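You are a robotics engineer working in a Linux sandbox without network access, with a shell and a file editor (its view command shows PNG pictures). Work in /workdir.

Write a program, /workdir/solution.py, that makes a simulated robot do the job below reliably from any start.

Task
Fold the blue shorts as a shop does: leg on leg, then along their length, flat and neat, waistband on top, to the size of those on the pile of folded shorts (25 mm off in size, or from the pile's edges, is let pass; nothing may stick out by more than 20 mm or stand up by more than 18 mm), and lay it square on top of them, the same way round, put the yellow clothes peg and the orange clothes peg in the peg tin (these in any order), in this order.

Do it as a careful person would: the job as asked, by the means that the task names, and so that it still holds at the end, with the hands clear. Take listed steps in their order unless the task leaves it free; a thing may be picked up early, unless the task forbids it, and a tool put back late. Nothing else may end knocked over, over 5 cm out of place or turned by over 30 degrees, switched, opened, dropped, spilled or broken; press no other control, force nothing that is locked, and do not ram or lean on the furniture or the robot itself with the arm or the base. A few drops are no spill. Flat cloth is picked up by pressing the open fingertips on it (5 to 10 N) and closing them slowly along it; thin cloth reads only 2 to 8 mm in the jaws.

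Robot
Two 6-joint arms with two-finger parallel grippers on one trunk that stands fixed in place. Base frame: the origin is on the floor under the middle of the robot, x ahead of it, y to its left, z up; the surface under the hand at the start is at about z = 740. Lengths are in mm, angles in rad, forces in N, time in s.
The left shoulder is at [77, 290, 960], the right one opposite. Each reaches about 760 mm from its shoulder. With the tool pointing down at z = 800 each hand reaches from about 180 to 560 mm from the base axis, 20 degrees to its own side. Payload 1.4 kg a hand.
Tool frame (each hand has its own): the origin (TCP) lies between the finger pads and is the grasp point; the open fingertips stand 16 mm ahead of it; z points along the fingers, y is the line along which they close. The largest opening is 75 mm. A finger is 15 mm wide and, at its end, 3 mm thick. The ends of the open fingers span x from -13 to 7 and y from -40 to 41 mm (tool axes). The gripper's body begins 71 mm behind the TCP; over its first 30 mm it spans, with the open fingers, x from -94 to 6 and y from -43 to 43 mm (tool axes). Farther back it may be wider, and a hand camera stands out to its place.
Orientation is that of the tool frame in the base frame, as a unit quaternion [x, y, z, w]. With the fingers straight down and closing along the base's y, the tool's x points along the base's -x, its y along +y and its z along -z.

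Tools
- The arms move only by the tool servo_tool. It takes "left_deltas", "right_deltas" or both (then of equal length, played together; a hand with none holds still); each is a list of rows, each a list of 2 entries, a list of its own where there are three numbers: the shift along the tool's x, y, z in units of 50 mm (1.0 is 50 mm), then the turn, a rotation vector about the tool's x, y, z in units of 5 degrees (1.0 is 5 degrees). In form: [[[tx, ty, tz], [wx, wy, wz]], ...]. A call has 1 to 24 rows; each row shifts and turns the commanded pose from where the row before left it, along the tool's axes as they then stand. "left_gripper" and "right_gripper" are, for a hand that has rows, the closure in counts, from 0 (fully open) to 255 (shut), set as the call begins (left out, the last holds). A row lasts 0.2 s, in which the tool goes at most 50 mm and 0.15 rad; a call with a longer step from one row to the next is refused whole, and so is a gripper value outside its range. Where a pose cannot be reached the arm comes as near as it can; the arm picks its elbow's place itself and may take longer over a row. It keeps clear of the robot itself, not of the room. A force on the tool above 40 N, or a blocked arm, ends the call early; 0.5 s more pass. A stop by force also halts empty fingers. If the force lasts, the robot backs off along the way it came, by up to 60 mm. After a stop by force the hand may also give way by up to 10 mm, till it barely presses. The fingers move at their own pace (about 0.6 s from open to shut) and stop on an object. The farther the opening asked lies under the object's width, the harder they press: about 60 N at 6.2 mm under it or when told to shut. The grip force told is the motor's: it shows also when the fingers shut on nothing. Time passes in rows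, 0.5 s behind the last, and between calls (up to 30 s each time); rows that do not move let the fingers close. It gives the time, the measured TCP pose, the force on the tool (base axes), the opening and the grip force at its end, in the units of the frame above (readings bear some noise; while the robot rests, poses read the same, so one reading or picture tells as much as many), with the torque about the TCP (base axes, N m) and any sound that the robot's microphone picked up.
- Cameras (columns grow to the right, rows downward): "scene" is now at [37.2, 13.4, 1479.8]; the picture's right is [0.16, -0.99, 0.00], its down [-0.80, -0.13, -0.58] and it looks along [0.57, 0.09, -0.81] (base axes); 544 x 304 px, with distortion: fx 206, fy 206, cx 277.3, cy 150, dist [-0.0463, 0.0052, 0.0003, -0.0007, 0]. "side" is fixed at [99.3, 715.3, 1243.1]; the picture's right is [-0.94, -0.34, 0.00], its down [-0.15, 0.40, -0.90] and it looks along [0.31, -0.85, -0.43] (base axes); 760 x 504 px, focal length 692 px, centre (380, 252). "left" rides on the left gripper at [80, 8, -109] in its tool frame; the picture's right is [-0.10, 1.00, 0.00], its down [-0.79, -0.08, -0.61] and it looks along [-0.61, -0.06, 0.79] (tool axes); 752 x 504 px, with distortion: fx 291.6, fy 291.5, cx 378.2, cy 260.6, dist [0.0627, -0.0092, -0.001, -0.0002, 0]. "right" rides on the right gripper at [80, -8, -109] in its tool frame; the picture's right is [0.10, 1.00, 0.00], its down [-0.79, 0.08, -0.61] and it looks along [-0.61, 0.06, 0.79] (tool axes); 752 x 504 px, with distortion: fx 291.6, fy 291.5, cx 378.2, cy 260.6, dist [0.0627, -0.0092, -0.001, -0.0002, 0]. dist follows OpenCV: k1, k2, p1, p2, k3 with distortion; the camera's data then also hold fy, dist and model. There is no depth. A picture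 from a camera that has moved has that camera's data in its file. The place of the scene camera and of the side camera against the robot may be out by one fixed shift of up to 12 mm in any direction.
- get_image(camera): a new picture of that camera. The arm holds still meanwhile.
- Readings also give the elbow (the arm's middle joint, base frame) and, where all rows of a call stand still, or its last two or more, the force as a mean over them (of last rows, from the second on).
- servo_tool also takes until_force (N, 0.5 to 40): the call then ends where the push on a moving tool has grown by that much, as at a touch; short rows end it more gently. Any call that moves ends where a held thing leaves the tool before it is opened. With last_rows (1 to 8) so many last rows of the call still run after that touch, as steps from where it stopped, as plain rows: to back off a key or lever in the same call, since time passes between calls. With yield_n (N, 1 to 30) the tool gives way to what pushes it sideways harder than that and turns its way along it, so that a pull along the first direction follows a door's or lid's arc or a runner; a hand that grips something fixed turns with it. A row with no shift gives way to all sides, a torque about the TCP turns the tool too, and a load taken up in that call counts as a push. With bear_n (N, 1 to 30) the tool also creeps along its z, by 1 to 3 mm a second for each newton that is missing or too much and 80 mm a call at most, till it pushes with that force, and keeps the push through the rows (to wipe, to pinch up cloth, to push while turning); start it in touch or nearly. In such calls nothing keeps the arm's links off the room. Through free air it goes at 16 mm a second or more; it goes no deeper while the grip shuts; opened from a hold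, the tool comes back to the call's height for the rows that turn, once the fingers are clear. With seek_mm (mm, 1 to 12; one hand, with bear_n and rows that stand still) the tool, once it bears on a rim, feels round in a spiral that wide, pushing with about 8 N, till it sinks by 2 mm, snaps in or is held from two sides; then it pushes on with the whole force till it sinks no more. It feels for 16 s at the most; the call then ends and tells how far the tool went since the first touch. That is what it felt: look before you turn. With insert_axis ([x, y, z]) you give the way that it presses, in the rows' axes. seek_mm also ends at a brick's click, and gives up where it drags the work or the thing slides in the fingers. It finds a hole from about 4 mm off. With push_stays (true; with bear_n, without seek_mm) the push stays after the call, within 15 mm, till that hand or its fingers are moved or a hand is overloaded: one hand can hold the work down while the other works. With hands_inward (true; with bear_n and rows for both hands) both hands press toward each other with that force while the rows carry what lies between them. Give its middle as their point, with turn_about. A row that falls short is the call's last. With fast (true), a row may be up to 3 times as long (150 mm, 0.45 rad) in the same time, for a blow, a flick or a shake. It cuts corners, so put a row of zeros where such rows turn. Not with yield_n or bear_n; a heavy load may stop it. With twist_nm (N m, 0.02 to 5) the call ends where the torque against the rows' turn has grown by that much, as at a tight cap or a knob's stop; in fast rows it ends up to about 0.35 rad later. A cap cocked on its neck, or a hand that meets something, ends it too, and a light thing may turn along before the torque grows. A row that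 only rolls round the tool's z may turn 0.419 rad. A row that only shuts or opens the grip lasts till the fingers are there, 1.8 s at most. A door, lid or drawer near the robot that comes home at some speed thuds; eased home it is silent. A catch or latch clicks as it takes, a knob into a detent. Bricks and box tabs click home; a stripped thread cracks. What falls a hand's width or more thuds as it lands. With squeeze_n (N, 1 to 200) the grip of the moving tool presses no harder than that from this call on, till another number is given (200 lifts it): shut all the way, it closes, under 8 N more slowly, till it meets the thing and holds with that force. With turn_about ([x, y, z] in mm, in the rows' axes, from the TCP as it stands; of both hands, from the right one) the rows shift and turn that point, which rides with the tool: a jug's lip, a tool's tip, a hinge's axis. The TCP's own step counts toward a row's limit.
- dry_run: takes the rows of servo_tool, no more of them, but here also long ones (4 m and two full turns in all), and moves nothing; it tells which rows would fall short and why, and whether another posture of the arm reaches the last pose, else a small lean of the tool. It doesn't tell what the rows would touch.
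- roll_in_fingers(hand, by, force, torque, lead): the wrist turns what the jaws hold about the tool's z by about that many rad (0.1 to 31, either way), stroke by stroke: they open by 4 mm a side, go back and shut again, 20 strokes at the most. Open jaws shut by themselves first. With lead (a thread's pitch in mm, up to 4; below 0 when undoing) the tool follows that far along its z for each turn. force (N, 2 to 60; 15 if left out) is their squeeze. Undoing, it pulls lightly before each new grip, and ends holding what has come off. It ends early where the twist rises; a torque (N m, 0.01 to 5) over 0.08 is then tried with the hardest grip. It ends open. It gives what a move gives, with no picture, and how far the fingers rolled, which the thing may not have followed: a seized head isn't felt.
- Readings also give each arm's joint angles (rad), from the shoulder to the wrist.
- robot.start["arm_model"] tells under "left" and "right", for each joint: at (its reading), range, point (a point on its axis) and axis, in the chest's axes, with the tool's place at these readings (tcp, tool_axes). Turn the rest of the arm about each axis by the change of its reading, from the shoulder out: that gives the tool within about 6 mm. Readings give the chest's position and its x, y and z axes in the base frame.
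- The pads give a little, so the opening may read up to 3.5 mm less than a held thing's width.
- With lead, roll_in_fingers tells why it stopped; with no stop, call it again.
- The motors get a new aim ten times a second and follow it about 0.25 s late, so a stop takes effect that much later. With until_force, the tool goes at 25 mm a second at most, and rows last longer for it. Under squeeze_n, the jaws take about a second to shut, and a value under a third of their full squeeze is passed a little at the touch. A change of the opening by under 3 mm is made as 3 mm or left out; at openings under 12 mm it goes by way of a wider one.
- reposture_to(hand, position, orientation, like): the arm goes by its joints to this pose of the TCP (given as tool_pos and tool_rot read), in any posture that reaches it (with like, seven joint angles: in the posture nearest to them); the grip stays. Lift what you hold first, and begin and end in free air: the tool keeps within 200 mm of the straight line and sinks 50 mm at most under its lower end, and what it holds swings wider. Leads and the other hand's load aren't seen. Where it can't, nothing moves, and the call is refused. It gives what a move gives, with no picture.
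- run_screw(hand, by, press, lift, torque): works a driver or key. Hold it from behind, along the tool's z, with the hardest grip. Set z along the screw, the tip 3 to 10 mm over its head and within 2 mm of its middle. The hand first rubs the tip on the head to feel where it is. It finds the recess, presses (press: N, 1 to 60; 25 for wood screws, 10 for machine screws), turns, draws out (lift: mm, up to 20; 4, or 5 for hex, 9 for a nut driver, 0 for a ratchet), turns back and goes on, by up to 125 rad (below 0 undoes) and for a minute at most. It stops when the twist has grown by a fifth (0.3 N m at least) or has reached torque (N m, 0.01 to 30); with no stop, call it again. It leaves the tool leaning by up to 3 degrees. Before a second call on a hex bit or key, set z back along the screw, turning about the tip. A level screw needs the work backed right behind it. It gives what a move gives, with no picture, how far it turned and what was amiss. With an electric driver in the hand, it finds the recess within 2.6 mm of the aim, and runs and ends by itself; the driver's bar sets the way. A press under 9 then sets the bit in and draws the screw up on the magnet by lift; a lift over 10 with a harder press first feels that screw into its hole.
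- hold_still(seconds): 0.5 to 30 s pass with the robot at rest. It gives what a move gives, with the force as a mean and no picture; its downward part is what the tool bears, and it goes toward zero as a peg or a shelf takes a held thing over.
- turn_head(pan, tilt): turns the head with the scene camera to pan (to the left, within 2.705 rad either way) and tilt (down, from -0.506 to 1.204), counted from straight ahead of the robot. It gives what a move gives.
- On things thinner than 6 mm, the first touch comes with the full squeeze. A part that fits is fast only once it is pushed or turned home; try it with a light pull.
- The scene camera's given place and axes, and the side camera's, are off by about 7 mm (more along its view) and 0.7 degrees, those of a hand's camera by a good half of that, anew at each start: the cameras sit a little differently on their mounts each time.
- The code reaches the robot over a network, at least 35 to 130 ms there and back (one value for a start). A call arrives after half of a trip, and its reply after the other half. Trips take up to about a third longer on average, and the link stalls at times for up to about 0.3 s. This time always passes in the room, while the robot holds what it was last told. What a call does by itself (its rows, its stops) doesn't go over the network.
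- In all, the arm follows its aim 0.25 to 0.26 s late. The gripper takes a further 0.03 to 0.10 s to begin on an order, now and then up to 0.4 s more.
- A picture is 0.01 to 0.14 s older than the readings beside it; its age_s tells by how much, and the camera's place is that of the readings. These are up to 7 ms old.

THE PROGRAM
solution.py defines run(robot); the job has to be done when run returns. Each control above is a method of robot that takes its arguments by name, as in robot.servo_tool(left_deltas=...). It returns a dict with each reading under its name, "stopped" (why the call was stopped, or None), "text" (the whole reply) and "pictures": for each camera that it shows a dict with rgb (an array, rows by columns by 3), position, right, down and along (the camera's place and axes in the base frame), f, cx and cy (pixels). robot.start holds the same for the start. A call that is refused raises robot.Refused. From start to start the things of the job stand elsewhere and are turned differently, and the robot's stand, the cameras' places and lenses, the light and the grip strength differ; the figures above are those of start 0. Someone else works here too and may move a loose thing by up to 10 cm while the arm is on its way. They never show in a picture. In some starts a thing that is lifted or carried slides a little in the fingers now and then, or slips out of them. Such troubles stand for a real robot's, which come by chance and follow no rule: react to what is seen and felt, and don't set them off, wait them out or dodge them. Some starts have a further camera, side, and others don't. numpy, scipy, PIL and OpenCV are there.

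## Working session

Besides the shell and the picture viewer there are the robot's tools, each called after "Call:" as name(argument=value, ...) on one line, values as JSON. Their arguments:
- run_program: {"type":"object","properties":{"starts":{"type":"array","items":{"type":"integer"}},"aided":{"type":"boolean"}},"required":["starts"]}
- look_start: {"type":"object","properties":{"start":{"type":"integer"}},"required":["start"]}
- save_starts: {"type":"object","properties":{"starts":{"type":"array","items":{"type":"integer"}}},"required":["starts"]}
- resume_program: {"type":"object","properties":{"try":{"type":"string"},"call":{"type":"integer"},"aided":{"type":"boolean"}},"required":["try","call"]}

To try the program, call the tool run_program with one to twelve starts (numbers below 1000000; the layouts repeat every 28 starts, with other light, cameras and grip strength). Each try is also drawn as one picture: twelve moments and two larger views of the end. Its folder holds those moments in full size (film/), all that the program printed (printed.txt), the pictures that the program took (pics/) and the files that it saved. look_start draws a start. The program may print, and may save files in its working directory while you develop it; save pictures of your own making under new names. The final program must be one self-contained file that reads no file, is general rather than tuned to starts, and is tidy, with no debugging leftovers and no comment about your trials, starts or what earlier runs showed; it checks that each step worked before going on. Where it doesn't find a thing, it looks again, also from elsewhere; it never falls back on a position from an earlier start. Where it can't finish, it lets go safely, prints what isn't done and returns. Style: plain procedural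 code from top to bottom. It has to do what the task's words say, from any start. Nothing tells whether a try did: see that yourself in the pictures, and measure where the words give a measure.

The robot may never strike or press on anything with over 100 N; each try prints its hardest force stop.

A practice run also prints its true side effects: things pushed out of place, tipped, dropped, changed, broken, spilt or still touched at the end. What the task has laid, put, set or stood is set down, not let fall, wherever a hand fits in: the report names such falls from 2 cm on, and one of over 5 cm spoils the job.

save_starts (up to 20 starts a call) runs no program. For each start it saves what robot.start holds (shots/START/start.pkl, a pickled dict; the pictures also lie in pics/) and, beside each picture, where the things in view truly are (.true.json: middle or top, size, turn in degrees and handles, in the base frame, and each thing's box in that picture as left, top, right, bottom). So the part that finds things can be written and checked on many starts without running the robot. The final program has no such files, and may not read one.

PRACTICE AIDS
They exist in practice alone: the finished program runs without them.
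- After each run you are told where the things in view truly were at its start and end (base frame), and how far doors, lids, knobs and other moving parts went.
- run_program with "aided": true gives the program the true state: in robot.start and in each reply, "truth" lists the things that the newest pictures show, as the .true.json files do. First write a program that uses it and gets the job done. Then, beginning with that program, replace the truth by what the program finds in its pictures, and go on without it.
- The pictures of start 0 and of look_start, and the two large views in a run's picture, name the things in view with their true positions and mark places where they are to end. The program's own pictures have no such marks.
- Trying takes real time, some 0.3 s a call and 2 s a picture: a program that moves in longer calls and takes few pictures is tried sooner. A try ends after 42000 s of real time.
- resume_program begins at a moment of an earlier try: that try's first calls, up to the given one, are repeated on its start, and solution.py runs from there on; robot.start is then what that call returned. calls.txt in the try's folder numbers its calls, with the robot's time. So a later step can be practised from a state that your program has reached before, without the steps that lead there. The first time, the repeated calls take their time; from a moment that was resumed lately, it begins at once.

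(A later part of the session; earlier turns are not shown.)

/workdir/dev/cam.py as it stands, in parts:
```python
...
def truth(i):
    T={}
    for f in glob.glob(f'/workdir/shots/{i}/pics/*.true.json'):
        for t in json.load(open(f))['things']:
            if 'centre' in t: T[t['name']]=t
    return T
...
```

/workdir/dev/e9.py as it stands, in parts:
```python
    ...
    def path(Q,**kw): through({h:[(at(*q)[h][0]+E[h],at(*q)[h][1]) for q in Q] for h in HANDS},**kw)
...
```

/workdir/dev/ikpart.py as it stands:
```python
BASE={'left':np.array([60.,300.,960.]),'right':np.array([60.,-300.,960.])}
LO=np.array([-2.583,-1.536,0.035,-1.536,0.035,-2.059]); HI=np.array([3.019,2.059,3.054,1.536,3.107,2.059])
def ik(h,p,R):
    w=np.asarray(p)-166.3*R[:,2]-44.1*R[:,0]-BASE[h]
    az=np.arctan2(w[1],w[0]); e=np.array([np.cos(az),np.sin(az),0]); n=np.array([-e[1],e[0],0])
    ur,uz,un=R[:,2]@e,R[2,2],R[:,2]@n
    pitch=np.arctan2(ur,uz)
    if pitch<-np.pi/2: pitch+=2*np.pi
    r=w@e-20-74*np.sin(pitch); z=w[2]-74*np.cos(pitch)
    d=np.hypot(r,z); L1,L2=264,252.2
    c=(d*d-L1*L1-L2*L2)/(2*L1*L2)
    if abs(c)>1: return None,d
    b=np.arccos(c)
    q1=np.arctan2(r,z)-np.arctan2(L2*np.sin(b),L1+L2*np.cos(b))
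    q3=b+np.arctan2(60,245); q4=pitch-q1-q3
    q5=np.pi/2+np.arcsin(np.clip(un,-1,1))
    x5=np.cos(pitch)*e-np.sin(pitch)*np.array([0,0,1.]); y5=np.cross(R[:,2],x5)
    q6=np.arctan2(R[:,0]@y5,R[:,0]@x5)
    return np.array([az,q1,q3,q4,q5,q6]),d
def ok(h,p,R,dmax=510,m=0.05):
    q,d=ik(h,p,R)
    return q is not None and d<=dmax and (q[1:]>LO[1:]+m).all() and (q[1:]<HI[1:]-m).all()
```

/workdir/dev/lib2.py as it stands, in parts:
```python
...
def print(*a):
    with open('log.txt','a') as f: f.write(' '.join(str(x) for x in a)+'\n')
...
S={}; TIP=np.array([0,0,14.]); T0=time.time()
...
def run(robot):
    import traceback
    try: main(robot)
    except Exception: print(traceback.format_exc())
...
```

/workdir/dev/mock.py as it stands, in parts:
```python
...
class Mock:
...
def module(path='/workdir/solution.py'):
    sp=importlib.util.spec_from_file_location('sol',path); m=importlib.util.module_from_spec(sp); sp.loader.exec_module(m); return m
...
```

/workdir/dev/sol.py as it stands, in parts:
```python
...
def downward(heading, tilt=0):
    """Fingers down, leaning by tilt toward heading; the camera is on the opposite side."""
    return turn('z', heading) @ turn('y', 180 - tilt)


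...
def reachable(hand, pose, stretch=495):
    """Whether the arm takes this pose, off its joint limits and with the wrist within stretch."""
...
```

```bash
cd /workdir/dev; cat lib2.py ikpart.py e9.py > /tmp/e9sol.py; cat > clr.py <<'E'
import cam,mock,numpy as np,os,sys
np.set_printoptions(precision=0,suppress=True,linewidth=200)
def handpts(h):
    s=1 if h=='left' else -1
    c=[(x,8*s+y,z) for x,z in ((67,-122),(82,-106),(97,-122),(82,-137),(40,-122)) for y in (-20,0,20)]
    b=[(x,y,z) for x in (-94,-50,6) for y in (-43,0,43) for z in (-66,-101)]+[(x,y,z) for x in (-75,-12) for y in (-30,30) for z in (-130,-170)]
    return np.array(c,float),np.array(b,float)
def clearance(trace,i):
    T=cam.truth(i); c=T['blue shorts']['centre']; x0,y0=c[0]-238,c[1]; last={}; best={'post':(999,),'stand':(999,)}
    for n,h,p,R in trace:
        if h in last:
          for a in np.linspace(0,1,6):
            for nm,pts in zip('cb',handpts(h)):
                X=(pts@R.T+p)*a+(pts@last[h][1].T+last[h][0])*(1-a)
                d=np.hypot(np.maximum(np.hypot(X[:,0]-x0-300,X[:,1]-y0+705)-11,0),np.maximum(X[:,2]-872,0)).min()
                if d<best['post'][0]: best['post']=(round(d),n,nm)
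                d=np.linalg.norm(np.maximum(abs(X-[x0+195,y0-705,740])-[85,18,60],0),axis=1).min()
                if d<best['stand'][0]: best['stand']=(round(d),n,nm)
        last[h]=(p,R)
    return best
if __name__=='__main__':
    T=cam.truth(0); print({k:T[k] for k in ('cruet post','red stopper','mustard lid')})
    os.chdir('/tmp/mock')
    for i in [9,8,3,6,12,17,21,25,20,26,10,11]:
        r=mock.Mock(i); mock.module('/tmp/e9sol.py').run(r); print(i,clearance(r.trace,i),r.n)
E
mkdir -p /tmp/mock; python3 clr.py; cd ..; python3 - <<'E'
import sys; sys.path.insert(0,'dev')
import cam
print([(i,int(cam.truth(i)['folded red shorts']['centre'][1]+158-(cam.truth(i)['blue shorts']['centre'][1]-705)),int(cam.truth(i)['blue shorts']['centre'][0]+62-cam.truth(i)['folded red shorts']['centre'][0]+139)) for i in range(28) if 'folded red shorts' in cam.truth(i)])
E
```

```text
{'cruet post': {'name': 'cruet post', 'centre': [565.0, -445.0, 806.0], 'size': [16.0, 16.0, 124.0], 'yaw': -90.0, 'tilt': 0, 'foot_top_z': [744.0, 868.0], 'box': [8, 322, 28, 341]}, 'red stopper': {'name': 'red stopper', 'centre': [393.0, -445.0, 785.0], 'size': [22.0, 22.0, 31.0], 'yaw': -90.0, 'tilt': 0, 'foot_top_z': [770.0, 801.0]}, 'mustard lid': {'name': 'mustard lid', 'centre': [506.0, -445.0, 774.0], 'size': [38.0, 38.0, 60.0], 'yaw': -90.0, 'tilt': 2, 'foot_top_z': [743.0, 805.0]}}
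9 {'post': (16, 53, 'c'), 'stand': (22, 55, 'c')} 121
8 {'post': (14, 37, 'c'), 'stand': (16, 42, 'c')} 107
3 {'post': (7, 53, 'c'), 'stand': (20, 58, 'c')} 121
6 {'post': (12, 51, 'c'), 'stand': (8, 55, 'c')} 121
12 {'post': (17, 51, 'c'), 'stand': (9, 55, 'c')} 121
17 {'post': (0, 51, 'c'), 'stand': (15, 55, 'c')} 121
21 {'post': (14, 51, 'c'), 'stand': (8, 55, 'c')} 121
25 {'post': (0, 33, 'c'), 'stand': (1, 55, 'c')} 121
20 {'post': (3, 33, 'c'), 'stand': (19, 55, 'c')} 119
26 {'post': (62, 51, 'c'), 'stand': (21, 55, 'c')} 123
10 {'post': (36, 39, 'c'), 'stand': (20, 55, 'c')} 117
11 {'post': (69, 77, 'b'), 'stand': (15, 55, 'c')} 117
[(0, 358, 157), (1, 391, 105), (2, 382, 115), (3, 397, 64), (4, 373, 147), (5, 389, 86), (6, 379, 132), (7, 399, 90), (8, 374, 122), (9, 405, 40), (10, 398, 71), (11, 365, 95), (12, 360, 156), (13, 375, 139), (15, 381, 145), (17, 375, 82), (18, 407, 83), (19, 370, 74), (20, 369, 42), (21, 386, 143), (22, 382, 154), (23, 369, 135), (25, 379, 74), (26, 382, 140), (27, 375, 133)]
```

```bash
cd /workdir/dev; python3 - <<'E'
import sol as S, numpy as np, cam
C={}
for i in range(28): c=cam.truth(i)['blue shorts']['centre']; C.setdefault((max(int(c[0]-238),215 if c[0]>420 else 235),int(c[1])),[]).append(i)
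for (x0,y0),v in sorted(C.items()):
    o=[]
    for hd,dm,z in ((85,495,800),(85,505,785),(75,505,785),(90,505,785)):
        o.append(next((t for t in range(0,60,2) if all(S.reachable('right',(np.array([x0+203,y0-250,zz]),S.downward(hd,t)),dm) for zz in (z,725))),None))
    l=next((t for t in range(0,60,2) if S.reachable('left',(np.array([x0+196,y0-22,790]),S.downward(-90,t)),500)),None)
    print(x0,y0,v,o,'left',l)
E
grep -h -A1 "^press" ../runs/013_start25/log.txt | tail -2; cat ../runs/013_start25/printed.txt | head -3
```

```text
215 210 [4, 9, 15] [0, 0, 0, 0] left 0
215 260 [23] [2, 0, 0, 0] left 0
235 210 [8] [0, 0, 0, 0] left 0
265 210 [3, 7, 17, 18, 22, 27] [4, 0, 0, 0] left 0
265 260 [0, 5, 13, 19, 20] [14, 8, 10, 8] left 0
265 310 [1, 2, 14, 25] [22, 18, 18, 20] left 0
265 360 [24] [32, 28, 26, 30] left 0
315 160 [10, 11, 26] [10, 4, 6, 4] left 0
315 210 [6, 12, 16, 21] [20, 14, 14, 14] left 0
press t=27.4 | l [463 283 750] d=[10 -1 28] Fz=10.5 w=74.9 | r [471  62 752] d=[ 7  6 30] Fz=7.4 w=74.9
close2 t=33.7 | l [476 281 749] d=[23 -3 27] Fz=10.3 w=7.4 | r [475  68 753] d=[11 12 31] Fz=6.9 w=6.2
```

```bash
cd /workdir; for b in 012 013; do for d in runs/${b}_*; do echo "${d##*start}: $(grep -h -E '^(close |end |SINGLE)' $d/log.txt | sed -E 's/t=[0-9.]+ \| l//; s/d=\[[^]]*\]//; s/Fz=[-0-9.]*//; s/ +/ /g' | tr '\n' ';') $(grep -h 'truth top' $d/log.txt | sed -n '1p' | cut -c 28-45) $(grep -h -A1 '^end' $d/log.txt | tail -1 | cut -c10-)"; done; done
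```

```text
0: close [292 546 744] w=3.6;end [300 -38 762] w=3.6; [[265, -57, 746],  top 774.0 corners [[266, -65, 742], [283, -54, 774], [729, 67, 757], [741, 66, 748]] neck [733, 253, 756]
10: close [342 450 743] w=0.0;close [352 450 744] w=3.6;end [ 356 -142 765] w=3.2; [[315, -157, 746], top 775.0 corners [[316, -178, 742], [338, -161, 775], [779, -18, 754], [790, -36, 748]] neck [775, 158, 749]
11: close [352 449 748] w=5.5;end [ 355 -145 760] w=5.5; [[315, -157, 746], top 773.0 corners [[272, -179, 743], [288, -148, 773], [749, -42, 752], [754, -68, 749]] neck [754, 128, 745]
17: close [293 496 744] w=4.3;end [298 -83 757] w=4.3; [[265, -107, 746], top 771.0 corners [[209, -108, 742], [216, -96, 770], [685, -18, 757], [696, -18, 748]] neck [704, 168, 756]
19: close [290 548 744] w=0.0;close [295 546 744] w=0.0;close [302 547 744] w=3.4;end [313 -36 763] w=2.6; [[265, -57, 746],  top 775.0 corners [[266, -66, 743], [307, -35, 775], [739, 86, 753], [743, 64, 748]] neck [735, 259, 745]
20: close [297 547 747] w=6.6;end [299 -37 761] w=3.5; [[265, -57, 746],  top 773.0 corners [[265, -63, 742], [278, -62, 771], [731, 58, 757], [741, 68, 748]] neck [732, 248, 761]
22: close [295 497 744] w=3.2;end [299 -86 760] w=3.4; [[265, -107, 746], top 773.0 corners [[229, -111, 743], [242, -98, 773], [704, -5, 757], [712, -10, 748]] neck [715, 180, 754]
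26: close [350 448 747] w=6.3;end [ 355 -146 758] w=3.1; [[315, -157, 746], top 776.0 corners [[288, -182, 742], [318, -162, 776], [757, -38, 754], [764, -56, 748]] neck [757, 139, 747]
3: close [293 496 743] w=3.4;end [299 -87 760] w=3.4; [[265, -107, 746], top 773.0 corners [[249, -109, 743], [275, -96, 773], [722, 12, 756], [731, 3, 748]] neck [731, 195, 751]
4: close [287 526 737] w=0.0;close [292 526 735] w=0.0;close [298 524 737] w=0.0;end [308 -50 761] w=40.2; [[215, -107, 746], top 756.0 corners [[238, -78, 743], [257, 512, 744], [739, 405, 745], [725, 10, 749]] neck [737, 206, 743]
7: close [297 497 745] w=3.5;end [299 -87 757] w=3.8; [[265, -107, 746], top 769.0 corners [[244, -108, 742], [284, -100, 765], [719, 4, 757], [727, 1, 748]] neck [727, 188, 756]
8: close [311 519 742] w=0.0;close [314 515 742] w=0.0;close [320 517 742] w=0.0;end [327 -56 754] w=39.9; [[165, -107, 746], top 756.0 corners [[228, -85, 743], [255, 487, 742], [738, 385, 745], [717, -10, 749]] neck [731, 186, 743]
10: close [338 449 743] w=0.0;close [347 450 743] w=3.6;end [ 355 -143 759] w=3.6; [[315, -157, 746], top 765.0 corners [[317, -177, 742], [341, -174, 761], [784, -19, 754], [790, -36, 748]] neck [776, 158, 748]
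11: close [345 447 747] w=8.1;end [ 348 -142 760] w=3.5; [[315, -157, 746], top 778.0 corners [[324, -178, 742], [360, -146, 778], [776, -14, 754], [790, -29, 749]] neck [774, 164, 748]
12: close [345 498 745] w=3.8;end [349 -89 758] w=3.8; [[315, -107, 746], top 773.0 corners [[313, -118, 742], [328, -107, 772], [775, 31, 754], [789, 15, 749]] neck [778, 206, 754]
17: close [283 493 743] w=2.2;end [293 -82 756] w=2.2; [[265, -107, 746], top 784.0 corners [[263, -122, 742], [289, -78, 770], [703, 20, 765], [736, 21, 749]] neck [709, 187, 770]
20: close [292 548 747] w=6.6;end [296 -36 755] w=3.5; [[265, -57, 746],  top 773.0 corners [[267, -63, 742], [292, -65, 773], [729, 59, 756], [741, 71, 748]] neck [730, 249, 761]
21: close [344 499 745] w=3.3;end [350 -93 759] w=3.5; [[315, -107, 746], top 770.0 corners [[317, -122, 742], [354, -117, 769], [774, 20, 757], [789, 24, 748]] neck [773, 204, 762]
25: close [285 597 746] w=3.5;end [293 13 756] w=3.5; [[265, -7, 746], [ top 774.0 corners [[265, -14, 742], [271, -5, 774], [722, 106, 754], [741, 119, 748]] neck [730, 294, 764]
26: close [343 447 747] w=8.0;end [ 348 -145 758] w=3.8; [[315, -157, 746], top 775.0 corners [[322, -177, 742], [333, -157, 775], [775, -17, 755], [790, -26, 748]] neck [770, 165, 751]
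3: close [291 497 742] w=3.4;end [295 -84 759] w=3.4; [[265, -107, 746], top 772.0 corners [[264, -115, 742], [309, -98, 772], [728, 20, 756], [740, 15, 748]] neck [731, 205, 753]
6: close [345 498 745] w=3.9;end [345 -90 755] w=3.5; [[315, -107, 746], top 768.0 corners [[314, -110, 742], [340, -120, 761], [788, 13, 758], [792, 14, 747]] neck [786, 198, 759]
8: close [270 507 743] w=4.2;end [271 -80 756] w=4.0; [[165, -107, 746], top 765.0 corners [[235, -100, 743], [269, -103, 758], [719, 38, 754], [714, 19, 748]] neck [712, 213, 746]
9: close [240 501 733] w=3.0;end [247 -90 754] w=2.8; [[215, -107, 746], top 765.0 corners [[213, -112, 742], [229, -99, 761], [681, 20, 757], [691, 14, 748]] neck [682, 205, 752]
```

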